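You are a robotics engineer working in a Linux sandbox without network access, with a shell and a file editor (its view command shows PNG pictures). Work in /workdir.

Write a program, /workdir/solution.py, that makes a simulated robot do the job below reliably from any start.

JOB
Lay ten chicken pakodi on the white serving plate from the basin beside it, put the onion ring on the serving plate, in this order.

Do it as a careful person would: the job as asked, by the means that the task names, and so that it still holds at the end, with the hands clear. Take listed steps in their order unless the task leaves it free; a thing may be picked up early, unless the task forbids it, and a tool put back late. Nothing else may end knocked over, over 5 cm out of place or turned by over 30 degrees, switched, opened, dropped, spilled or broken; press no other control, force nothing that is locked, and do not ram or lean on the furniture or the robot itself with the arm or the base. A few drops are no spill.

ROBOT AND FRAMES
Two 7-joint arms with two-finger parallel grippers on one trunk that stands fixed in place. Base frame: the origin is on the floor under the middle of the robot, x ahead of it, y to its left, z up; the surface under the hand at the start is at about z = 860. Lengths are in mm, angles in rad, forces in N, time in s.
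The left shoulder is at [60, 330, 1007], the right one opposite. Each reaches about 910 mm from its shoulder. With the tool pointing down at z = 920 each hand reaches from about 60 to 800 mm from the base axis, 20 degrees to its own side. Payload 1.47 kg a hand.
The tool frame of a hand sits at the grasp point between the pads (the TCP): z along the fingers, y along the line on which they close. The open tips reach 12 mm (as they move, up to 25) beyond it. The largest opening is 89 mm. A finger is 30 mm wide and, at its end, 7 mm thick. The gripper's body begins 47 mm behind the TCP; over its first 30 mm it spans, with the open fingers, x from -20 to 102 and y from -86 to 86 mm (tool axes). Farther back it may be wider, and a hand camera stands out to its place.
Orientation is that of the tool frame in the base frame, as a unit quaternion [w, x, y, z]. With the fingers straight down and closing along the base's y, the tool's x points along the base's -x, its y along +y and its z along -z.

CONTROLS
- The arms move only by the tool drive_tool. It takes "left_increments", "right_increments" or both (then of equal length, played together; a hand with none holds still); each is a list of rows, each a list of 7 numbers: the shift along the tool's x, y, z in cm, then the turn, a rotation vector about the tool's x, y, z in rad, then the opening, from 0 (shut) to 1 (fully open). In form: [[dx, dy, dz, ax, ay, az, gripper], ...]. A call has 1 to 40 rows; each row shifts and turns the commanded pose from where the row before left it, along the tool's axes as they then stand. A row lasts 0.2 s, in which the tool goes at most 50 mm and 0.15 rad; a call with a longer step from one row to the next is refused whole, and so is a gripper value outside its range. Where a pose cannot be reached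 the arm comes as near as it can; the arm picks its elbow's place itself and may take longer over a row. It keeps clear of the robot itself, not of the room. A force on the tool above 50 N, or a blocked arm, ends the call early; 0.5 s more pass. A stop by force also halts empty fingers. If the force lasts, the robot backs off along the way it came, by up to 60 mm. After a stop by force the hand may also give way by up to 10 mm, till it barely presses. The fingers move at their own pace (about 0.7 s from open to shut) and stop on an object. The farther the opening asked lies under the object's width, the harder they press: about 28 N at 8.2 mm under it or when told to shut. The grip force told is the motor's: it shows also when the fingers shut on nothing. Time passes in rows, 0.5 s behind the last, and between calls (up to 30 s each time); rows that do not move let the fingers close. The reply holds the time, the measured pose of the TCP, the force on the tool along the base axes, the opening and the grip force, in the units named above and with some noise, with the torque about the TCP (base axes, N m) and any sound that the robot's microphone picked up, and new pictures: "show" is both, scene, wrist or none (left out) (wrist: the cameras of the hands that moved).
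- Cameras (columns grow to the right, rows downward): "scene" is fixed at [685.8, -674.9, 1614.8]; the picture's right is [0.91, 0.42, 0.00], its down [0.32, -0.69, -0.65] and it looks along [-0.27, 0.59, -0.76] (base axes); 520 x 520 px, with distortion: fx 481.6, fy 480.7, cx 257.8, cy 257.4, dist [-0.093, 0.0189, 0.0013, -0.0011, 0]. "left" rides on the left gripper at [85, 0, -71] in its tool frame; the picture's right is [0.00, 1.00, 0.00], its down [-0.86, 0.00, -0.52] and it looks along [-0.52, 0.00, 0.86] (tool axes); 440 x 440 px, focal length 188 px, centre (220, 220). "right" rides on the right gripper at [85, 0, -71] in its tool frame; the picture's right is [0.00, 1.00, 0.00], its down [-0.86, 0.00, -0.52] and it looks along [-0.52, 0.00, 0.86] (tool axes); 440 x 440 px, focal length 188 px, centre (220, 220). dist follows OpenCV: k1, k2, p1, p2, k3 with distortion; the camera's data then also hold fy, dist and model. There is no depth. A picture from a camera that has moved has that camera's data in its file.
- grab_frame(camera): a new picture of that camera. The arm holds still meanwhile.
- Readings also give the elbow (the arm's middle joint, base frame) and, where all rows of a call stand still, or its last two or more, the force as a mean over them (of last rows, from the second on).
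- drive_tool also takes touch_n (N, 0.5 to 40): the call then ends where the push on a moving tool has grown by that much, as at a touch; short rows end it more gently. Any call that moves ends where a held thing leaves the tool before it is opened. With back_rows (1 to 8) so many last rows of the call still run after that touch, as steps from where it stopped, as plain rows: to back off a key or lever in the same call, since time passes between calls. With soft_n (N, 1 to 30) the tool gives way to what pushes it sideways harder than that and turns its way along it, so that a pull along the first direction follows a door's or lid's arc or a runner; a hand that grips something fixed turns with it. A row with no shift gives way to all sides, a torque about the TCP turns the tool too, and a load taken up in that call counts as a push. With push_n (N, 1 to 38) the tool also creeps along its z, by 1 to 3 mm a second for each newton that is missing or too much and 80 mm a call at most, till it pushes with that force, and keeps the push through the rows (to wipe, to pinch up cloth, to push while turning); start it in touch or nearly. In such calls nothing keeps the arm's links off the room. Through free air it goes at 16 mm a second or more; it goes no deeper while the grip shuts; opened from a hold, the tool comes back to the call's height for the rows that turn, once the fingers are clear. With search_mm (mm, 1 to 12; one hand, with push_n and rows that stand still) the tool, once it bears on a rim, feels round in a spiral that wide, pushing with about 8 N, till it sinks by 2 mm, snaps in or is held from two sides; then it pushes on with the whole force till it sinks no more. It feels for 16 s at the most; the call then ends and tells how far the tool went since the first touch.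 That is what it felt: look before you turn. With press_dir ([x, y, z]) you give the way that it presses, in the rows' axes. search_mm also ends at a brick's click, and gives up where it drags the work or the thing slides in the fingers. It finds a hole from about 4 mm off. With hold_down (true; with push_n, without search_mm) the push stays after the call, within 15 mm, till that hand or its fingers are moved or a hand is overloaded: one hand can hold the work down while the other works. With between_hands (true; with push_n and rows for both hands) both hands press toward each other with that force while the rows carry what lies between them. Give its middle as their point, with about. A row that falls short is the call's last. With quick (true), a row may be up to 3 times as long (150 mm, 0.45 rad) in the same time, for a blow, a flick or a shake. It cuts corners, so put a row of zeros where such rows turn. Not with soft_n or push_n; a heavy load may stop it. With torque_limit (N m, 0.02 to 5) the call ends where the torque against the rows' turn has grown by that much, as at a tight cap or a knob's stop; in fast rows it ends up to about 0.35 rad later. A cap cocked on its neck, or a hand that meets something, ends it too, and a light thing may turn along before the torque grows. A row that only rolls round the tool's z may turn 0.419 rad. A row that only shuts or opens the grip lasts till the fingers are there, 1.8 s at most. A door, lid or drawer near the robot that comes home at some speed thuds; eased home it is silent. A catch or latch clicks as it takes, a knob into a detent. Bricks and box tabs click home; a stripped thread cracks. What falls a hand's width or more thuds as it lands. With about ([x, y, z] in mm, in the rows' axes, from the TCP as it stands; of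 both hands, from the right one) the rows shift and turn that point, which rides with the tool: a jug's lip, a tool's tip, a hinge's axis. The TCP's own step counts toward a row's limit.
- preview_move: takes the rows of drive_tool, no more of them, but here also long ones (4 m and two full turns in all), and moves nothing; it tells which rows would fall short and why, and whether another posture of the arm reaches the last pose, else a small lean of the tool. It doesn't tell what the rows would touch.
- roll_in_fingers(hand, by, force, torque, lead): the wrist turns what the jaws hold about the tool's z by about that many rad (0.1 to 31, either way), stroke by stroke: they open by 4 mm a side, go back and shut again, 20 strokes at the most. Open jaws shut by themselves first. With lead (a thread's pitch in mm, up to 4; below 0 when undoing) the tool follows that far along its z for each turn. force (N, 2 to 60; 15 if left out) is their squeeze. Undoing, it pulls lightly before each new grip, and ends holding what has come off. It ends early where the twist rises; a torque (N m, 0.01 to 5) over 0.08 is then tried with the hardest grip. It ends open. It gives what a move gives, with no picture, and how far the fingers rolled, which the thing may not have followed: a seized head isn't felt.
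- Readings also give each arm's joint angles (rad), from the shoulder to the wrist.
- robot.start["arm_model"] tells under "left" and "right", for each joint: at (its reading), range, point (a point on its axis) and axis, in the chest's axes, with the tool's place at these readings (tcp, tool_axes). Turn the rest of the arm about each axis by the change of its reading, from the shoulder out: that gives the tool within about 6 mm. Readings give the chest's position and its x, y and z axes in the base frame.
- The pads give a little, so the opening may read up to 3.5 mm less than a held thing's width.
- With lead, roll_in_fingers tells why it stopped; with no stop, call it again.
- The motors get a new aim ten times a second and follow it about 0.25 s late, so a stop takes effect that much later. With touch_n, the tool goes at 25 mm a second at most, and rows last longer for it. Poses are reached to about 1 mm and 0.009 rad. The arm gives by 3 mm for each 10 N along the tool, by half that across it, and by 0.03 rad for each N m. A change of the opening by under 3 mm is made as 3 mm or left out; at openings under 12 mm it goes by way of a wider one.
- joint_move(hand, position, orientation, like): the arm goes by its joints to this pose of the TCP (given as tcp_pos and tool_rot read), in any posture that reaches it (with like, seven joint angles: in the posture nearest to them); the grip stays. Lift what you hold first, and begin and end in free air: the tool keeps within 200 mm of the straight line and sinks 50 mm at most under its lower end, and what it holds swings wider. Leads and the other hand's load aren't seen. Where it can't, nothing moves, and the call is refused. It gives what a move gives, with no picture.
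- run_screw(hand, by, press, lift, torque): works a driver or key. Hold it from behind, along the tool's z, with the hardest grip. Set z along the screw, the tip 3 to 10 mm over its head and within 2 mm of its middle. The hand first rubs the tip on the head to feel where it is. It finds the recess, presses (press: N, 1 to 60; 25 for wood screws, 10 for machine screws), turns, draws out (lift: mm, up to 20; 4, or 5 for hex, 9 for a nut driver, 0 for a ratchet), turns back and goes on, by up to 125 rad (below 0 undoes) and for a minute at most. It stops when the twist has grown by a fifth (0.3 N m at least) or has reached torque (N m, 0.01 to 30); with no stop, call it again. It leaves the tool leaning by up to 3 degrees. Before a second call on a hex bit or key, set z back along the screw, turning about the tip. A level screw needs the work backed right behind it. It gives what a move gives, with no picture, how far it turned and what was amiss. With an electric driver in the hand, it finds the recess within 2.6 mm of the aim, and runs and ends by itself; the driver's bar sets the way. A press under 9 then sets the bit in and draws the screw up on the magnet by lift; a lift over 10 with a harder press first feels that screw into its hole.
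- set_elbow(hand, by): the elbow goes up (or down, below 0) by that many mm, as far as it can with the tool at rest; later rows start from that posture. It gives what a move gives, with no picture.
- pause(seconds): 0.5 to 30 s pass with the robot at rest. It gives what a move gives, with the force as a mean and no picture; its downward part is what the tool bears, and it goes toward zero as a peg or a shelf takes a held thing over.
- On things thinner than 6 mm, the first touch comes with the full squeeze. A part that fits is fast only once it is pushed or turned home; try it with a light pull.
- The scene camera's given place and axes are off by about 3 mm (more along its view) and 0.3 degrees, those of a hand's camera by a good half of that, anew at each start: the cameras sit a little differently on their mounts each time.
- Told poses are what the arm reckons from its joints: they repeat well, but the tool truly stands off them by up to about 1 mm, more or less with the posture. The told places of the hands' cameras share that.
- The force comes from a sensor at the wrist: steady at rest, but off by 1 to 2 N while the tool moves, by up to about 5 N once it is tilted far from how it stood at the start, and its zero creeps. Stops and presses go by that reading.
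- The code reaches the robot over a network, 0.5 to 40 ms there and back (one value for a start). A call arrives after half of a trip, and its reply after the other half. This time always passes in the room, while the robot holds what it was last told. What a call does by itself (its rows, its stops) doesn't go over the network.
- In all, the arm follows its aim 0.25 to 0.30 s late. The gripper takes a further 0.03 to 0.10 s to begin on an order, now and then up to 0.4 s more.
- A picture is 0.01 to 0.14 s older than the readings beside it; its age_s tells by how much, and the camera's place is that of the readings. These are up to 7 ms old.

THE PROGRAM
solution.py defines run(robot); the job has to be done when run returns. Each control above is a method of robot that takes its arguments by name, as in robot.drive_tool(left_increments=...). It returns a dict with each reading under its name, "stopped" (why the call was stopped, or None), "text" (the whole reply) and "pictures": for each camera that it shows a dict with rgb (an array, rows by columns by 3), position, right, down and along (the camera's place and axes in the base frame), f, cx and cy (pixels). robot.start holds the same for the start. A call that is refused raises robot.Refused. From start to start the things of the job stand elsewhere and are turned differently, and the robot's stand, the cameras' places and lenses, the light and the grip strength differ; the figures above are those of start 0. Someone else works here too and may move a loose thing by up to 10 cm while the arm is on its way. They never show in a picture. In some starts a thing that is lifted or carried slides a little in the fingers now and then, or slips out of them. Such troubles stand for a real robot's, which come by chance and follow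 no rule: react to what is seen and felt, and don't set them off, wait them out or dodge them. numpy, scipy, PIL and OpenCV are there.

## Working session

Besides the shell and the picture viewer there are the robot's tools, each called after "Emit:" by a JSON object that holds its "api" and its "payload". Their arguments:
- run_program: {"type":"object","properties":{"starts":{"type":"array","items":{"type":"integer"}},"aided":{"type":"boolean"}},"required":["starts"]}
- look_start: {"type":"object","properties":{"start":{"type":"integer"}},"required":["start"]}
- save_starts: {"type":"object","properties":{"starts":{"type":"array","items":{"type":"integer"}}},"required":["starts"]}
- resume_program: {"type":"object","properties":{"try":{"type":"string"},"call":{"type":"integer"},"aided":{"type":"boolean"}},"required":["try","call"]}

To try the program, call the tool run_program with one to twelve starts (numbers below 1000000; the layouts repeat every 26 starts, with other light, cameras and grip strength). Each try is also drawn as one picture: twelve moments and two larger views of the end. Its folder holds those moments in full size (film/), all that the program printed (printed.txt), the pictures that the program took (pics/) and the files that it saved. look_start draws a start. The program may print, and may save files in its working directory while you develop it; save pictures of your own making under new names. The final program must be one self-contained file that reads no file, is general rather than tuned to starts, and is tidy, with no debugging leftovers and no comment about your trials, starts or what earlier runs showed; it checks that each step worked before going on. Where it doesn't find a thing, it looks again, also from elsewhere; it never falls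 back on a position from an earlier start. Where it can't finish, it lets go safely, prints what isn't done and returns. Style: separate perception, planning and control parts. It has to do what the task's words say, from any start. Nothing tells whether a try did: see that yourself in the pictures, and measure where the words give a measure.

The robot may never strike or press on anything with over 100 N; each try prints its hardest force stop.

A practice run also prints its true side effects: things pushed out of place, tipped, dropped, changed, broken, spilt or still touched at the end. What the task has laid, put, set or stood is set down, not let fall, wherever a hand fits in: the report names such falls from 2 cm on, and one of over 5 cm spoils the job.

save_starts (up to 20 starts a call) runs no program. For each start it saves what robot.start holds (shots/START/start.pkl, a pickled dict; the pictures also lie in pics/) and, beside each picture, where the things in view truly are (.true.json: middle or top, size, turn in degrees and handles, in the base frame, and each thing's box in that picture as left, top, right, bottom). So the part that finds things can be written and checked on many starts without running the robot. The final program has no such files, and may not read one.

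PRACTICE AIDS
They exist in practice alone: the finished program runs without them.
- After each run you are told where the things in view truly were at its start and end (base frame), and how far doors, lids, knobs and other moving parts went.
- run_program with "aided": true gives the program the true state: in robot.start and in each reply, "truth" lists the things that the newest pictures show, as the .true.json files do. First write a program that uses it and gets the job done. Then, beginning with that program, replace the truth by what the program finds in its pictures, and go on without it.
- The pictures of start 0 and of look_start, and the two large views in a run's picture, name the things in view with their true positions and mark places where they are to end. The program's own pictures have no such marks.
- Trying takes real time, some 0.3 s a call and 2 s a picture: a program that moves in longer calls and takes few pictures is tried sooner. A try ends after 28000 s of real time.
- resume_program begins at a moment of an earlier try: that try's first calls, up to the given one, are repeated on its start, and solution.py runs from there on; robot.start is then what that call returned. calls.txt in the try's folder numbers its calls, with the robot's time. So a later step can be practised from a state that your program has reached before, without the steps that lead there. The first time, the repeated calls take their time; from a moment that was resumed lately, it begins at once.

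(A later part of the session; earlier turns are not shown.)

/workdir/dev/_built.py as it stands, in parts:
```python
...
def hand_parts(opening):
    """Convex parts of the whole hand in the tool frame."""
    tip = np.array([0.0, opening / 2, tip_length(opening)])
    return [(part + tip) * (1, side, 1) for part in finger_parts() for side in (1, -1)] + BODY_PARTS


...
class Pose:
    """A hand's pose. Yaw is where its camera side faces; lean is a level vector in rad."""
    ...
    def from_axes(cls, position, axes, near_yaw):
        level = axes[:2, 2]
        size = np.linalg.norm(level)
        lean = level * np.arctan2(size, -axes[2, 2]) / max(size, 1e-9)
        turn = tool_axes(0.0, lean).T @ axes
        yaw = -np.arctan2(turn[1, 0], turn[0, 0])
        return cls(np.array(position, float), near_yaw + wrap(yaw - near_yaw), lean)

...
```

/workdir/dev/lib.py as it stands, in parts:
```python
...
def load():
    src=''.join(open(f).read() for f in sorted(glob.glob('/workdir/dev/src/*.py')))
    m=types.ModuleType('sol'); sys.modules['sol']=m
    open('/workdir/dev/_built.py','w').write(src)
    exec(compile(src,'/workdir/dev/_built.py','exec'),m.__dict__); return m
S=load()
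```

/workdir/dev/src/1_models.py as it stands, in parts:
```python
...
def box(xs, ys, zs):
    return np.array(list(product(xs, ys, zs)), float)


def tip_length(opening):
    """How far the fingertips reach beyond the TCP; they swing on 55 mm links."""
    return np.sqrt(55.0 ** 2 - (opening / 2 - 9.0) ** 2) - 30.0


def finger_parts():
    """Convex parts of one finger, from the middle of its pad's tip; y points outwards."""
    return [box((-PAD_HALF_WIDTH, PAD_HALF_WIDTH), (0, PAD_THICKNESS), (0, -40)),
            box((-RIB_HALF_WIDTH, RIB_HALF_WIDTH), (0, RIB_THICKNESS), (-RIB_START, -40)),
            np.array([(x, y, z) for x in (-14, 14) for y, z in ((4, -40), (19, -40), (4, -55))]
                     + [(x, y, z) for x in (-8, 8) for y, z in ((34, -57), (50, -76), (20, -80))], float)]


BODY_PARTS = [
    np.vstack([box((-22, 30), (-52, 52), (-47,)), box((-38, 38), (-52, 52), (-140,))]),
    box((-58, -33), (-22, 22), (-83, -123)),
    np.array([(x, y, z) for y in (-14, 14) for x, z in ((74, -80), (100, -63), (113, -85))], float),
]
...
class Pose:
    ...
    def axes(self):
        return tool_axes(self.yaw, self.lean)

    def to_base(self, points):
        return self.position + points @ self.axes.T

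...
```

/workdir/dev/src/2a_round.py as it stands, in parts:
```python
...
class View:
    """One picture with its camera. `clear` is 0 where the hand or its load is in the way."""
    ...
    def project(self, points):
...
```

```bash
cd /workdir && ls . dev dev/src runs runs/007_start1 runs/007_start1/pics && cat dev/src/1_models.py dev/src/2a_round.py
```

```text
.:
dev
pics
runs
shots
solution.py
start0

dev:
_built.py
a.png
collect.py
head.py
lib.py
m0.png
m1.png
m2.png
mm.py
mont.py
rec.py
src
st.py
t1.py
t10.py
t2.py
t3.py
t4.py
t5.py
t6.py
t7.py
t8.py
t9.py

dev/src:
1_models.py
2a_round.py
3a_reach.py
4_control.py

runs:
003_start0
004_start0
005_start5
006_start1
006_start10
006_start12
006_start19
006_start2
006_start21
006_start22
006_start24
007_start1

runs/007_start1:
calls.txt
film
film.png
log.pkl
pics
printed.txt
solution.py

runs/007_start1/pics:
000_left.json
000_left.png
000_right.json
000_right.png
000_scene.json
000_scene.png
004_left.json
004_left.png
"""Lay ten pakodi from the basin on the serving plate, then the onion ring.

The file has five parts: models of the things and of the hand, perception,
planning, control and the job itself. Lengths are in mm, angles in rad, and
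places are in the base frame unless a name says otherwise.
"""
from dataclasses import dataclass, replace
from itertools import product

import cv2
import numpy as np
from scipy import ndimage
from scipy.spatial import ConvexHull
from scipy.spatial.transform import Rotation

# ----------------------------------------------------------------------------
# Models
# ----------------------------------------------------------------------------

PORTION = 10
COUNTER_Z = 860.0
UP = np.array([0.0, 0.0, 1.0])

BASIN_FLOOR_Z, BASIN_RIM_Z = COUNTER_Z + 2.5, COUNTER_Z + 88.0
BASIN_FLOOR_RADIUS, BASIN_RADIUS, BASIN_FLARE = 82.0, 140.0, 0.5
PLATE_FLOOR_Z, PLATE_RIM_Z = COUNTER_Z + 4.5, COUNTER_Z + 22.0
PLATE_FLOOR_RADIUS, PLATE_RADIUS = 58.0, 112.0
RING_RADIUS, RING_HEIGHT = 22.5, 15.0
BOARD_Z = COUNTER_Z + 20.0


@dataclass(frozen=True)
class Outline:
    """Concentric edges of a round thing: (height over its base, radius, sign).

    The sign is +1 where the picture gets lighter outwards, -1 where darker.
    """
    edges: tuple
    tolerance: float


BASIN = Outline(((31, 100.3, 1), (31, 104.7, -1), (59, 113.3, 1), (59, 117.7, -1),
                 (86.5, 139.4, -1)), 1.2)
BASIN_RIM = Outline(BASIN.edges[-1:], 2.5)
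PLATE = Outline(((21, 111.3, -1),), 2.6)
RING = Outline(((15, 13.0, 1), (15, 20.3, -1)), 1.3)

SHOULDER = {"left": np.array([60.0, 330.0, 1007.0]), "right": np.array([60.0, -330.0, 1007.0])}
WRIST_REACH, WRIST_BEHIND, WRIST_ASIDE = 632.0, 247.0, 76.0
MAX_TWIST = 2.2
FULL_OPENING = 88.9
PAD_HALF_WIDTH, PAD_THICKNESS, RIB_HALF_WIDTH, RIB_THICKNESS, RIB_START = 16.0, 7.0, 8.0, 14.0, 10.0
CAMERA_IN_TOOL = np.array([85.0, 0.0, -71.0])


def box(xs, ys, zs):
    return np.array(list(product(xs, ys, zs)), float)


def tip_length(opening):
    """How far the fingertips reach beyond the TCP; they swing on 55 mm links."""
    return np.sqrt(55.0 ** 2 - (opening / 2 - 9.0) ** 2) - 30.0


def finger_parts():
    """Convex parts of one finger, from the middle of its pad's tip; y points outwards."""
    return [box((-PAD_HALF_WIDTH, PAD_HALF_WIDTH), (0, PAD_THICKNESS), (0, -40)),
            box((-RIB_HALF_WIDTH, RIB_HALF_WIDTH), (0, RIB_THICKNESS), (-RIB_START, -40)),
            np.array([(x, y, z) for x in (-14, 14) for y, z in ((4, -40), (19, -40), (4, -55))]
                     + [(x, y, z) for x in (-8, 8) for y, z in ((34, -57), (50, -76), (20, -80))], float)]


BODY_PARTS = [
    np.vstack([box((-22, 30), (-52, 52), (-47,)), box((-38, 38), (-52, 52), (-140,))]),
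    box((-58, -33), (-22, 22), (-83, -123)),
    np.array([(x, y, z) for y in (-14, 14) for x, z in ((74, -80), (100, -63), (113, -85))], float),
]


def hand_parts(opening):
    """Convex parts of the whole hand in the tool frame."""
    tip = np.array([0.0, opening / 2, tip_length(opening)])
    return [(part + tip) * (1, side, 1) for part in finger_parts() for side in (1, -1)] + BODY_PARTS


def turn_about_up(angle):
    return Rotation.from_rotvec(np.multiply.outer(angle, UP)).as_matrix()


def tool_axes(yaw, lean):
    """Tool axes (columns) for a hand turned by yaw whose fingers lean towards `lean`."""
    lean = np.asarray(lean, float)
    tilt = np.stack([lean[..., 1], -lean[..., 0], np.zeros_like(lean[..., 0])], -1)
    return Rotation.from_rotvec(tilt).as_matrix() @ turn_about_up(yaw) @ np.diag([1.0, -1.0, -1.0])


def direction(angle):
    return np.stack([np.cos(angle), np.sin(angle)], -1)


def wrap(angle):
    return (angle + np.pi) % (2 * np.pi) - np.pi


def at_height(xy, z):
    return np.array([xy[0], xy[1], z], float)


@dataclass(frozen=True)
class Pose:
    """A hand's pose. Yaw is where its camera side faces; lean is a level vector in rad."""
    position: np.ndarray
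    yaw: float
    lean: np.ndarray

    @classmethod
    def from_axes(cls, position, axes, near_yaw):
        level = axes[:2, 2]
        size = np.linalg.norm(level)
        lean = level * np.arctan2(size, -axes[2, 2]) / max(size, 1e-9)
        turn = tool_axes(0.0, lean).T @ axes
        yaw = -np.arctan2(turn[1, 0], turn[0, 0])
        return cls(np.array(position, float), near_yaw + wrap(yaw - near_yaw), lean)

    @property
    def axes(self):
        return tool_axes(self.yaw, self.lean)

    def to_base(self, points):
        return self.position + points @ self.axes.T

    def to_tool(self, points):
        return (points - self.position) @ self.axes

    def shifted(self, shift):
        return replace(self, position=self.position + shift)

    def backed(self, distance):
        return self.shifted(-distance * self.axes[:, 2])

    def towards(self, other, share):
        return Pose(self.position + share * (other.position - self.position),
                    self.yaw + share * (other.yaw - self.yaw),
                    self.lean + share * (other.lean - self.lean))


# ----------------------------------------------------------------------------
# Perception
# ----------------------------------------------------------------------------

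class View:
    """One picture with its camera. `clear` is 0 where the hand or its load is in the way."""

    def __init__(self, picture, pose=None, parts=(), mount_error=np.zeros(3)):
        self.rgb = picture["rgb"].astype(np.float32)
        self.pose = pose
        self.position = np.array(picture["position"], float)
        self.axes = np.column_stack([picture["right"], picture["down"], picture["along"]])
        self.focal = np.array([picture["f"], picture.get("fy", picture["f"])], float)
        self.centre = np.array([picture["cx"], picture["cy"]], float) - 0.5
        self.distortion = picture.get("dist")
        self.light = np.log(self.rgb[..., 1:].mean(-1) + 10)
        if pose is not None:
            self.position = self.position + pose.axes @ mount_error
        hidden = np.zeros(self.light.shape, np.uint8)
        for part in parts:
            cv2.fillConvexPoly(hidden, cv2.convexHull(self.project(pose.to_base(part)).astype(np.int32)), 1)
        self.clear = 1.0 - cv2.dilate(hidden, np.ones((9, 9), np.uint8)).astype(np.float32)

    def project(self, points):
        local = (points - self.position) @ self.axes
        flat = local[..., :2] / np.maximum(local[..., 2:], 1.0)
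        if self.distortion is not None:
            k1, k2, p1, p2, k3 = self.distortion
            x, y = np.clip(flat[..., 0], -1.3, 1.3), np.clip(flat[..., 1], -1.3, 1.3)
            r2 = x * x + y * y
            gain = 1 + r2 * (k1 + r2 * (k2 + r2 * k3))
            flat = np.stack([x * gain + 2 * p1 * x * y + p2 * (r2 + 2 * x * x),
                             y * gain + 2 * p2 * x * y + p1 * (r2 + 2 * y * y)], -1)
        return (flat * self.focal + self.centre).astype(np.float32)

    def rays(self, pixels):
        flat = (pixels - self.centre) / self.focal
        if self.distortion is not None:
            flat = cv2.undistortPoints(flat.reshape(-1, 1, 2), np.eye(3),
                                       np.array(self.distortion, float)).reshape(flat.shape)
        return np.concatenate([flat, np.ones_like(flat[..., :1])], -1) @ self.axes.T

    def sample(self, image, points):
        """The image's values at a 2-D array of points, and which of them are in sight."""
        pixels = self.project(points)
        values = cv2.remap(image, pixels, None, cv2.INTER_LINEAR, borderMode=cv2.BORDER_REPLICATE)
        return values, cv2.remap(self.clear, pixels, None, cv2.INTER_LINEAR) > 0.99


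def level_grid(centre, half, z, step):
    """A square of points at height z, indexed [x, y]."""
    offsets = np.arange(-half, half + step / 2, step)
    x, y = np.meshgrid(centre[0] + offsets, centre[1] + offsets, indexing="ij")
    return np.dstack([x, y, np.full_like(x, z)])


def circle_points(centre, radii, count):
    """Points on level circles, indexed [radius, angle]."""
    spokes = direction(np.arange(count) * 2 * np.pi / count)
    level = np.multiply.outer(np.asarray(radii, float), spokes)
    return centre + np.concatenate([level, np.zeros_like(level[..., :1])], -1)


def outline_votes(view, outline, near, half, step=2.0):
    """How well the outline fits, for a grid of places of its base round `near`."""
    margin = int(np.ceil(max(edge[1] for edge in outline.edges) / step)) + 2
    grid = level_grid(near, (round(half / step) + margin) * step, near[2], step)
    offsets = level_grid((0, 0), margin * step, 0, step)[..., :2]
    distance = np.linalg.norm(offsets, axis=-1) + 1e-6
    votes = 0.0
    for height, radius, sign in outline.edges:
        light, seen = view.sample(view.light, grid + height * UP)
        slope = np.dstack(np.gradient(cv2.GaussianBlur(light, (0, 0), 0.7)))
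        slope *= (ndimage.binary_erosion(seen) / (np.linalg.norm(slope, axis=-1) + 0.03))[..., None]
        band = np.exp(-0.5 * ((distance - radius) / (0.7 * step)) ** 2)
        kernel = sign * offsets * (band / distance / band.sum())[..., None]
        votes = votes + sum(cv2.filter2D(slope[..., i], -1, kernel[..., i]) for i in (0, 1))
    inner = (slice(margin, -margin),) * 2
    return grid[inner], votes[inner] / len(outline.edges)


def strongest_peaks(grid, votes, count):
    rows, columns = np.nonzero(votes == ndimage.maximum_filter(votes, 9))
    order = np.argsort(-votes[rows, columns])[:count]
    return grid[rows[order], columns[order]]


def edge_misfits(view, outline, base, search):
    """For each spoke in sight: how far the edge lies outside the outline, and how a shift moves it."""
    steps = np.arange(-search, search + 0.01, 0.4)
    misfits, effects, strengths = [], [], []
    for height, radius, sign in outline.edges:
        centre = base + height * UP
        points = circle_points(centre, radius + steps, 96)
        light, seen = view.sample(view.light, points)
        slope = sign * ndimage.gaussian_filter1d(light, 1.5, axis=0, order=1, mode="nearest") / 0.4
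        weights = np.maximum(slope - 0.6 * slope.max(0), 0) * (abs(steps[:, None] - steps[slope.argmax(0)]) < 2)
        spokes = direction(np.arange(96) * 2 * np.pi / 96)
        ray = points[len(steps) // 2] - view.position
        rise = -(spokes * ray[:, :2]).sum(1) / ray[:, 2]
        keep = seen.all(0)
        misfits.append((steps @ weights / (weights.sum(0) + 1e-9))[keep])
        effects.append(np.column_stack([spokes, rise])[keep])
        strengths.append(slope.max(0)[keep])
    return np.concatenate(misfits), np.concatenate(effects), np.concatenate(strengths)


def fit_outline(views, outline, guess, free_height=False):
    """Refine a round thing's base; also give the share of its visible edges that bear it out."""
    base, free = np.array(guess, float), 3 if free_height else 2
    support = 0.0
    for search in (5.2, 4.0, 4.0, 3.2):
        found = [edge_misfits(view, outline, base, search) for view in views]
        misfit, effect, strength = (np.concatenate(column) for column in zip(*found))
        if len(misfit) < 25:
            return base, 0.0
        sharp = strength > 0.03
        shift = np.zeros(free)
        for _ in range(4):
            weight = sharp / (1 + ((misfit - effect[:, :free] @ shift) / outline.tolerance) ** 2)
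            weighted = effect[:, :free].T * weight
            shift = np.linalg.solve(weighted @ effect[:, :free] + 0.05 * np.eye(free), weighted @ misfit)
        base[:free] += shift
        support = np.mean(sharp & (abs(misfit - effect[:, :free] @ shift) < outline.tolerance))
    return base, support


def find_basin(view, near, half):
    near = at_height(near, COUNTER_Z)
    grid, votes = outline_votes(view, BASIN, near, half)
    votes += 0.3 * outline_votes(view, BASIN_RIM, near, half)[1]
    for peak in strongest_peaks(grid, votes, 3):
        base, support = fit_outline([view], BASIN, peak)
        if support > 0.5 or (support > 0.12 and fit_outline([view], BASIN_RIM, base)[1] > 0.68):
            return base
    return None


def is_plain_white(view, base):
    """Whether the disc at `base` is mostly of one light, pale colour, as the plate is."""
    inside, seen = view.sample(view.rgb, circle_points(base + 15 * UP, np.arange(10, 106, 5), 48))
    around, seen_around = view.sample(view.light, circle_points(base + 15 * UP, (122, 128), 48))
    if seen.sum() < 60 or not seen_around.any():
        return False
    light = np.log(inside[seen][:, 1:].mean(-1) + 10)
    pale = inside[seen][light >= np.percentile(light, 50)]
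    upper, middle = np.percentile(light, (85, 60))
    return (upper - middle < 0.15 and middle - np.median(around[seen_around]) > 0.25
            and np.median(pale.min(-1) / pale.max(-1).clip(1)) > 0.6)


def find_plate(view, near, half):
    grid, votes = outline_votes(view, PLATE, at_height(near, COUNTER_Z), half)
    for peak in strongest_peaks(grid, votes, 4):
        base, support = fit_outline([view], PLATE, peak)
        if support > 0.55 and is_plain_white(view, base):
            return base
    return None


def ring_likeness(view, base):
    """How much lighter the ring's cut face is than its hole and its surroundings, nearly all round."""
    light, seen = view.sample(view.light, circle_points(base + RING_HEIGHT * UP, (0, 6, 15, 18, 27), 32))
    face = light[2:4].max(0)
    around = np.minimum(face - light[:2].mean(), face - light[4])[seen.all(0)]
    return np.percentile(around, 15) if len(around) > 20 else 0.0


def find_ring(view, near, half):
    """The likeliest place of the onion ring's base, at the height of `near`."""
    grid, votes = outline_votes(view, RING, near, half)
    fits = [fit_outline([view], RING, peak)[0] for peak in strongest_peaks(grid, votes, 12)]
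    best = max(fits, key=lambda base: ring_likeness(view, base))
    return best if ring_likeness(view, best) > 0.2 else None


def mount_error_from(views, basin):
    """The hand camera's offset in the tool frame, from sights of the basin at several yaws."""
    rows, values = [], []
    for view in views:
        seen, support = fit_outline([view], BASIN, basin, free_height=True)
        if support > 0.5:
            rows.append(np.column_stack([np.eye(3)[:, :2], -view.pose.axes]))
            values.append(seen - basin)
    prior = np.diag([0.01, 0.01, 0.2, 0.2, 0.2])
    return np.linalg.lstsq(np.vstack(rows + [prior]), np.concatenate(values + [np.zeros(5)]), rcond=None)[0][2:]
```

```bash
cd /workdir && cat dev/src/3a_reach.py dev/src/4_control.py dev/collect.py dev/rec.py dev/lib.py dev/st.py dev/mm.py
```

```text
# ----------------------------------------------------------------------------
# Planning
# ----------------------------------------------------------------------------

def heading(side, position):
    offset = np.asarray(position)[..., :2] - SHOULDER[side][:2]
    return np.arctan2(offset[..., 1], offset[..., 0])


def reach_left(side, position, axes):
    """How much farther the wrist could stretch; below zero the pose is out of reach."""
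    fingers = axes[..., 2]
    arm = position - WRIST_BEHIND * fingers - SHOULDER[side]
    along = (arm * fingers).sum(-1)
    across = np.linalg.norm(arm - along[..., None] * fingers, axis=-1)
    return WRIST_REACH - np.hypot(along, across - WRIST_ASIDE)


def in_reach(side, pose):
    return reach_left(side, pose.position, pose.axes) >= 0


def leaned_into_reach(side, pose):
    """The pose with its fingers leaned away from the shoulder as far as the reach demands."""
    away = direction(heading(side, pose.position))
    for _ in range(40):
        if in_reach(side, pose):
            break
        pose = replace(pose, lean=pose.lean + 0.03 * away)
    return pose


def viewing_pose(side, camera, twist=0.0):
    """A pose that puts the hand's camera at `camera`, with what lies below it in clear sight."""
    yaw = heading(side, camera) + twist
    lean = 0.2 * direction(yaw)
    pose = Pose(camera - tool_axes(yaw, lean) @ CAMERA_IN_TOOL, yaw, lean)
    return leaned_into_reach(side, pose)


# ----------------------------------------------------------------------------
# Control
# ----------------------------------------------------------------------------

class Trouble(Exception):
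    """The job cannot go on."""


class Arm:
    """One arm. It keeps track of the commanded pose, from which all rows are counted."""

    ROW_SHIFT, ROW_TURN, MAX_ROWS = 42.0, 0.14, 40

    def __init__(self, robot, side):
        self.robot, self.side = robot, side
        self.reading = robot.start
        self.opening = FULL_OPENING
        self.mount_error = np.zeros(3)
        model = robot.start["arm_model"][side]
        twist = model["at"][6] * np.sign(model["axis"][6][2])
        self.pose = self.measured(heading(side, robot.start[side + "_tcp_pos"]) + twist)

    def measured(self, near_yaw):
        w, x, y, z = self.reading[self.side + "_tool_rot"]
        axes = Rotation.from_quat([x, y, z, w]).as_matrix()
        return Pose.from_axes(self.reading[self.side + "_tcp_pos"], axes, near_yaw)

    @property
    def width(self):
        return self.reading[self.side + "_width"]

    @property
    def grip_force(self):
        return self.reading[self.side + "_gripper_force"]

    def steps(self, waypoints, row_shift):
        poses, start = [], self.pose
        for end in waypoints:
            turn = abs(end.yaw - start.yaw) + np.linalg.norm(end.lean - start.lean)
            count = int(np.ceil(max(np.linalg.norm(end.position - start.position) / row_shift,
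                                    turn / self.ROW_TURN, 1e-6)))
            poses += [start.towards(end, (i + 1) / count) for i in range(count)]
            start = end
        return poses

    def row(self, start, end):
        turn = Rotation.from_matrix(start.axes.T @ end.axes).as_rotvec()
        return [*(start.to_tool(end.position) / 10).tolist(), *turn.tolist(), self.opening / FULL_OPENING]

    def drive(self, poses, **options):
        """Play one call's rows; tell whether the hand arrived at the last pose."""
        rows = [self.row(start, end) for start, end in zip([self.pose] + poses, poses)]
        self.reading = self.robot.drive_tool(**{self.side + "_increments": rows}, **options)
        goal = poses[-1]
        nearest = min(poses, key=lambda pose: np.linalg.norm(pose.position - self.reading[self.side + "_tcp_pos"]))
        actual = self.measured(nearest.yaw)
        turn = Rotation.from_matrix(goal.axes.T @ actual.axes).magnitude()
        arrived = (not self.reading["stopped"] and turn < 0.05
                   and np.linalg.norm(actual.position - goal.position) < 5.0)
        self.pose = goal.towards(self.measured(goal.yaw), 0.35) if arrived else actual
        return arrived

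    def move(self, *waypoints, opening=None, row_shift=ROW_SHIFT, **options):
        """Go through the waypoints on straight lines; tell whether the hand arrived."""
        if opening is not None:
            self.opening = float(np.clip(opening, 0.0, FULL_OPENING))
        poses = self.steps(waypoints, row_shift)
        return all(self.drive(poses[i:i + self.MAX_ROWS], **options)
                   for i in range(0, len(poses), self.MAX_ROWS))

    def set_opening(self, opening):
        self.move(self.pose, opening=opening)

    def look(self, load=()):
        """A picture from the hand's camera; `load` lists convex parts held in the hand."""
        picture = self.robot.grab_frame(camera=self.side)["pictures"][self.side]
        return View(picture, self.measured(self.pose.yaw), hand_parts(self.width) + list(load), self.mount_error)


def run(robot):
    L=Arm(robot,'left'); R=Arm(robot,'right'); out={}
    scene=View(robot.start['pictures']['scene'])
    b=find_basin(scene,(560,50),520); p=find_plate(scene,b,460)
    print(R.move(replace(R.pose,position=np.array([290,-380,1150.]))))
    out['cal']=[]
    for tw in (-1.4,1.4,0):
        print(L.move(viewing_pose('left',at_height(b,1090),tw))); v=L.look(); out['cal'].append(v)
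        b=find_basin(v,b,130); print(b,fit_outline([v],BASIN,b,True))
    L.mount_error=mount_error_from(out['cal'],b); print('mount',L.mount_error)
    out['basin']=[]
    h=heading('left',b)
    for a,r in ((0,0),(0,40),(2.1,40),(-2.1,40)):
        print(L.move(viewing_pose('left',at_height(b[:2]+r*direction(h+a),1066)))); v=L.look(); out['basin'].append(v)
        print(fit_outline([v],BASIN,b,True))
    L.move(viewing_pose('left',at_height(p,1085))); v=L.look(); out['plate']=v; print(find_plate(v,p,130))
    import pickle
    pickle.dump({k:[x.__dict__|{'pose':x.pose.__dict__} for x in (v if isinstance(v,list) else [v])] for k,v in out.items()},open('views.pkl','wb'))


# ---- development only: record everything ----
import pickle as _pk, time as _tm
class _Rec:
    def __init__(s, robot):
        s.r=robot; s.start=robot.start; s.Refused=robot.Refused; s.log=[('start',{},robot.start)]
    def __getattr__(s, name):
        f=getattr(s.r,name)
        def g(**kw):
            out=f(**kw); s.log.append((name,kw,out)); return out
        return g
_run=run
def run(robot):
    r=_Rec(robot); t=_tm.time()
    try: _run(r)
    finally:
        _pk.dump(r.log,open('log.pkl','wb')); print('real time %.0f'%(_tm.time()-t))
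import glob,sys,types
def load():
    src=''.join(open(f).read() for f in sorted(glob.glob('/workdir/dev/src/*.py')))
    m=types.ModuleType('sol'); sys.modules['sol']=m
    open('/workdir/dev/_built.py','w').write(src)
    exec(compile(src,'/workdir/dev/_built.py','exec'),m.__dict__); return m
S=load()
import pickle, numpy as np, cv2, time
log=pickle.load(open('runs/003_start0/log.pkl','rb'))
V=[r['pictures']['left'] for r in log[2:12]]
truth=[t for t in log[2]['truth'] if t['name']=='chicken pakodi']
def proj(p,X):
    d=X-p['position']; z=d@p['along']
    return p['cx']+p['f']*(d@p['right'])/z, p['cy']+p['f']*(d@p['down'])/z
def grip_mask():
    m=np.ones((440,440),np.uint8)
    for sgn in (1,-1):
        pts=np.array([(78,245),(93,245),(135,308),(220,352),(220,440),(0,440),(0,349),(88,349),(66,290)],float)
        pts[:,0]=220+sgn*pts[:,0]; cv2.fillPoly(m,[pts.astype(np.int32)],0)
    return m
GM=grip_mask()
def feats(p):
    f=p['rgb'].astype(np.float32)
    g=cv2.GaussianBlur(f,(0,0),0.7)
    red=np.log((g[...,0]+6)/(g[...,1]*.5+g[...,2]*.5+6))
    l=np.log(f[...,0]+12)
    tex=cv2.GaussianBlur(l,(0,0),0.6)-cv2.GaussianBlur(l,(0,0),3)
    return np.dstack([tex,red,GM.astype(np.float32)])
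def sweep(V,c,half=110,zs=np.arange(862,925,1.5),win=2.2):
    xs=np.arange(-half,half+1.); X,Y=np.meshgrid(c[0]+xs,c[1]+xs)
    F=[feats(p) for p in V]
    S=[];H=[]
    for z in zs:
        P=np.dstack([X,Y,np.full_like(X,z)])
        W=[]
        for p,f in zip(V,F):
            u,v=proj(p,P); W.append(cv2.remap(f,(u-.5).astype(np.float32),(v-.5).astype(np.float32),cv2.INTER_LINEAR))
        W=np.array(W); ok=W[...,2]>0.99
        hull=np.where(ok,W[...,1],9).min(0)
        t=W[...,0]*ok
        bl=lambda a:cv2.GaussianBlur(a,(0,0),win)
        tn=[a/np.sqrt(bl(a*a)+0.03**2) for a in t]
        s=np.zeros_like(X,np.float32);n=s.copy()
        for i in range(1,len(V)):
            s+=bl(tn[0]*tn[i]); n+=ok[i]&ok[0]
        S.append(s/np.maximum(n,1));H.append(hull)
    return np.array(S),np.array(H),zs
out=[]
for idx in([0,1,2],[0,1,2,3],[0,1,2,3,4]):
    t=time.time()
    S,H,zs=sweep([V[i] for i in idx],(619,-88))
    sc=S-1.0*np.clip((0.45-H)/0.15,0,1)
    k=sc.argmax(0);best=sc.max(0); h=zs[k]
    print(time.time()-t)
    h=np.where(best>0.0,h,860)
    a=cv2.applyColorMap(np.clip((h-860)*5,0,255).astype(np.uint8),cv2.COLORMAP_TURBO)
    b=cv2.applyColorMap(np.clip(best*255,0,255).astype(np.uint8),cv2.COLORMAP_TURBO)
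    for q in truth: cv2.circle(a,(int(q['centre'][0]-619+110),int(q['centre'][1]+88+110)),1,(255,255,255),-1)
    out.append(np.vstack([a,b]))
cv2.imwrite('dev/a.png',cv2.resize(np.hstack(out),None,fx=2.4,fy=2.4,interpolation=cv2.INTER_NEAREST))
import sys,cv2,numpy as np
out=sys.argv[1];cols=int(sys.argv[2]);fs=sys.argv[3:]
ims=[]
for f in fs:
    im=cv2.imread(f); 
    if im.shape[0]!=440: im=cv2.resize(im,(440,440),interpolation=cv2.INTER_AREA)
    cv2.putText(im,f.split('/')[-1][:-4],(3,14),0,0.5,(0,255,255),1); ims.append(im)
while len(ims)%cols: ims.append(np.zeros_like(ims[0]))
cv2.imwrite(out,np.vstack([np.hstack(ims[i:i+cols]) for i in range(0,len(ims),cols)]))
```

```bash
cd /workdir && cat > dev/t11.py <<'EOF'
import sys; sys.path.insert(0,'dev')
from lib import S
import pickle, numpy as np, cv2
from scipy.spatial.transform import Rotation
log=pickle.load(open('runs/007_start1/log.pkl','rb'))
for n,k,r in log: print(n, list(k)[:3], r.get('stopped'), r.get('left_tcp_pos'), r.get('left_tool_rot'))
r=log[-2][2]; pic=log[-1][2]['pictures']['left']
w,x,y,z=r['left_tool_rot']; ax=Rotation.from_quat([x,y,z,w]).as_matrix()
P=S.Pose.from_axes(r['left_tcp_pos'],ax,0); print(P, np.abs(P.axes-ax).max())
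v=S.View(pic,P,S.hand_parts(r['left_width']))
im=pic['rgb'][...,::-1].copy(); m=im.copy(); m[v.clear<.5]//=3
cv2.imwrite('dev/a.png',np.hstack([im,m]))
EOF
python dev/t11.py
```

```text
start [] None [381.5, 88.1, 1171.5] [0.0, 0.0, 1.0, 0.0]
drive_tool ['right_increments'] None [381.6, 88.2, 1171.4] [0.0, 0.0, 1.0, 0.0]
drive_tool ['left_increments'] None [676.4, -26.7, 1004.4] [-0.044, -0.527, 0.838, -0.133]
grab_frame ['camera'] None None None
Pose(position=array([ 676.4,  -26.7, 1004.4]), yaw=np.float64(-2.0188259893173157), lean=array([ 0.06734855, -0.27297459])) 2.7755575615628914e-16
```

View /workdir/dev/a.png

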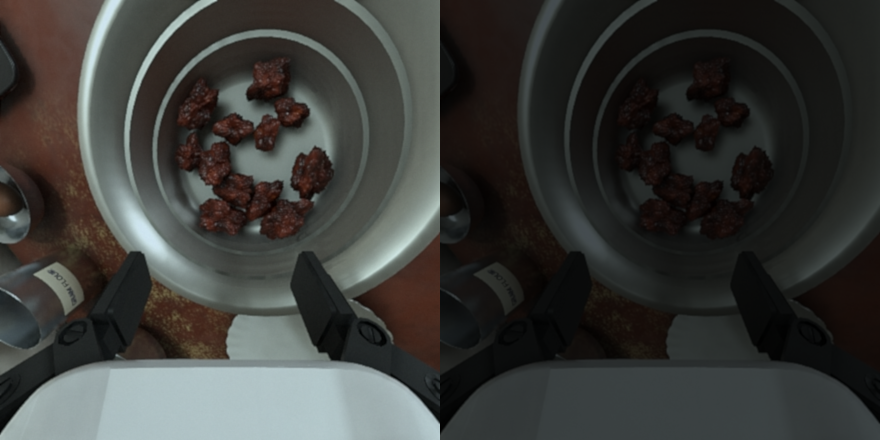

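```bash
cd /workdir && python - <<'EOF'
import re
p='dev/src/1_models.py'; s=open(p).read()
s=s.replace('''BODY_PARTS = [
    np.vstack([box((-22, 30), (-52, 52), (-47,)), box((-38, 38), (-52, 52), (-140,))]),
    box((-58, -33), (-22, 22), (-83, -123)),
    np.array([(x, y, z) for y in (-14, 14) for x, z in ((74, -80), (100, -63), (113, -85))], float),
]


def hand_parts(opening):
    """Convex parts of the whole hand in the tool frame."""
    tip = np.array([0.0, opening / 2, tip_length(opening)])
    return [(part + tip) * (1, side, 1) for part in finger_parts() for side in (1, -1)] + BODY_PARTS
''','''BODY_PARTS = [np.vstack([box((-22, 30), (-52, 52), (-47,)), box((-38, 38), (-52, 52), (-140,))]),
              box((-58, -33), (-22, 22), (-83, -123))]
CAMERA_HOUSING = np.array([(x, y, z) for y in (-14, 14) for x, z in ((74, -80), (100, -63), (113, -85))], float)


def hand_parts(opening):
    """Convex parts of the hand in the tool frame, without the camera."""
    tip = np.array([0.0, opening / 2, tip_length(opening)])
    return [(part + tip) * (1, side, 1) for part in finger_parts() for side in (1, -1)] + BODY_PARTS
''')
open(p,'w').write(s)
p='dev/src/2a_round.py'; s=open(p).read()
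s=s.replace('''            cv2.fillConvexPoly(hidden, cv2.convexHull(self.project(pose.to_base(part)).astype(np.int32)), 1)
''','''            corners = pose.to_base(part)
            corners = corners[(corners - self.position) @ self.axes[:, 2] > 5.0]
            if len(corners) > 2:
                cv2.fillConvexPoly(hidden, cv2.convexHull(self.project(corners).astype(np.int32)), 1)
''')
open(p,'w').write(s)
EOF
python dev/t11.py | tail -1
```

```text
Pose(position=array([ 676.4,  -26.7, 1004.4]), yaw=np.float64(-2.0188259893173157), lean=array([ 0.06734855, -0.27297459])) 2.7755575615628914e-16
```

View /workdir/dev/a.png

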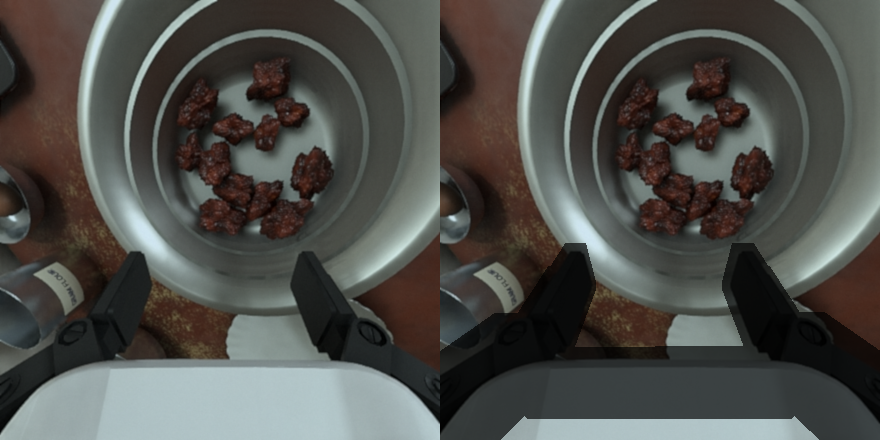

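```bash
cd /workdir && python - <<'EOF'
p='dev/src/1_models.py'; s=open(p).read()
s=s.replace('''BODY_PARTS = [np.vstack([box((-22, 30), (-52, 52), (-47,)), box((-38, 38), (-52, 52), (-140,))]),
''','''BODY_PARTS = [np.vstack([box(xs, (-52, 52), (z,)) for xs, z in (((-22, 30), -47), ((-28, 33), -80), ((-38, 38), -140))]),
''')
open(p,'w').write(s)
EOF
cat dev/src/*.py dev/collect.py dev/rec.py > solution.py
```

```text
(no output)
```

Emit:
{"api": "run_program", "payload": {"starts": [1], "aided": true}}

```text
start 1: the program ran to its end; ended at 20 s after 17 calls; force stops 0; side effects: none; picture: runs/008_start1/film.png
truly, at the start (base frame, mm): serving plate middle [670.0, 200.0, 871.0], turned -90.0 degrees; chicken pakodi middle [698.0, -115.0, 877.0], turned 43.0 degrees; chicken pakodi middle [641.0, -34.0, 875.0], turned -157.0 degrees; chicken pakodi middle [590.0, -106.0, 875.0], turned -50.0 degrees; chicken pakodi middle [673.0, -60.0, 876.0], turned 155.0 degrees; chicken pakodi middle [592.0, -40.0, 876.0], turned -117.0 degrees; chicken pakodi middle [643.0, -116.0, 873.0], turned -9.0 degrees; chicken pakodi middle [629.0, -8.0, 885.0], turned -156.0 degrees; chicken pakodi middle [601.0, -140.0, 879.0], turned 1.0 degrees; chicken pakodi middle [676.0, -94.0, 883.0], turned 55.0 degrees; chicken pakodi middle [617.0, -99.0, 875.0], turned 61.0 degrees; chicken pakodi middle [669.0, -149.0, 880.0], turned 21.0 degrees; chicken pakodi middle [695.0, -35.0, 883.0], turned 135.0 degrees; onion ring middle [514.0, -416.0, 887.0], turned -87.0 degrees; onion slice middle [562.0, -311.0, 882.0], turned -131.0 degrees; onion slice middle [586.0, -342.0, 882.0], turned -91.0 degrees
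truly, at the end (base frame, mm): serving plate middle [670.0, 200.0, 871.0], turned -90.0 degrees; chicken pakodi middle [698.0, -115.0, 877.0], turned 43.0 degrees; chicken pakodi middle [641.0, -34.0, 875.0], turned -157.0 degrees; chicken pakodi middle [590.0, -106.0, 875.0], turned -50.0 degrees; chicken pakodi middle [673.0, -60.0, 876.0], turned 155.0 degrees; chicken pakodi middle [592.0, -40.0, 876.0], turned -117.0 degrees; chicken pakodi middle [643.0, -116.0, 873.0], turned -9.0 degrees; chicken pakodi middle [629.0, -8.0, 885.0], turned -156.0 degrees; chicken pakodi middle [601.0, -140.0, 879.0], turned 1.0 degrees; chicken pakodi middle [676.0, -94.0, 883.0], turned 55.0 degrees; chicken pakodi middle [617.0, -99.0, 875.0], turned 61.0 degrees; chicken pakodi middle [695.0, -35.0, 883.0], turned 135.0 degrees; onion ring middle [514.0, -416.0, 887.0], turned -87.0 degrees; skimmer middle [700.0, 415.0, 869.0], turned 35.0 degrees; left table drawer middle [479.0, 310.0, 743.0], slid to 0.0 (shut 0.0, open 330.0); pakodi basin middle [642.0, -79.0, 904.0], turned -88.0 degrees
truly, parts that move: middle table drawer slides from 0 (shut) to 330 (open) mm: 0 at the start, 0 to 0 on the way, 0 at the end; left table drawer slides from 0 (shut) to 330 (open) mm: 0 at the start, 0 to 0 on the way, 0 at the end
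True
True
[641.17322543 -79.01385251 860.        ] (array([641.20437852, -78.94210997, 860.63162108]), np.float64(0.7710526315789473))
True
[642.31986298 -80.30164146 860.        ] (array([642.25904826, -80.30327629, 861.18517532]), np.float64(0.8459530026109661))
True
[640.99956502 -79.8525329  860.        ] (array([641.05576197, -79.82881028, 860.78901703]), np.float64(0.7814070351758794))
mount [ 0.1597083  -0.81327463  0.91622533]
True
(array([641.66668   , -79.51631225, 860.13654647]), np.float64(0.7355623100303952))
True
(array([641.72625483, -79.5070845 , 860.16959245]), np.float64(0.6685236768802229))
True
(array([641.59533142, -79.44342589, 859.61298772]), np.float64(0.8206896551724138))
True
(array([641.65613446, -79.67237332, 860.01388229]), np.float64(0.8095238095238095))
[669.74529874 200.02559711 860.        ]
real time 39
```

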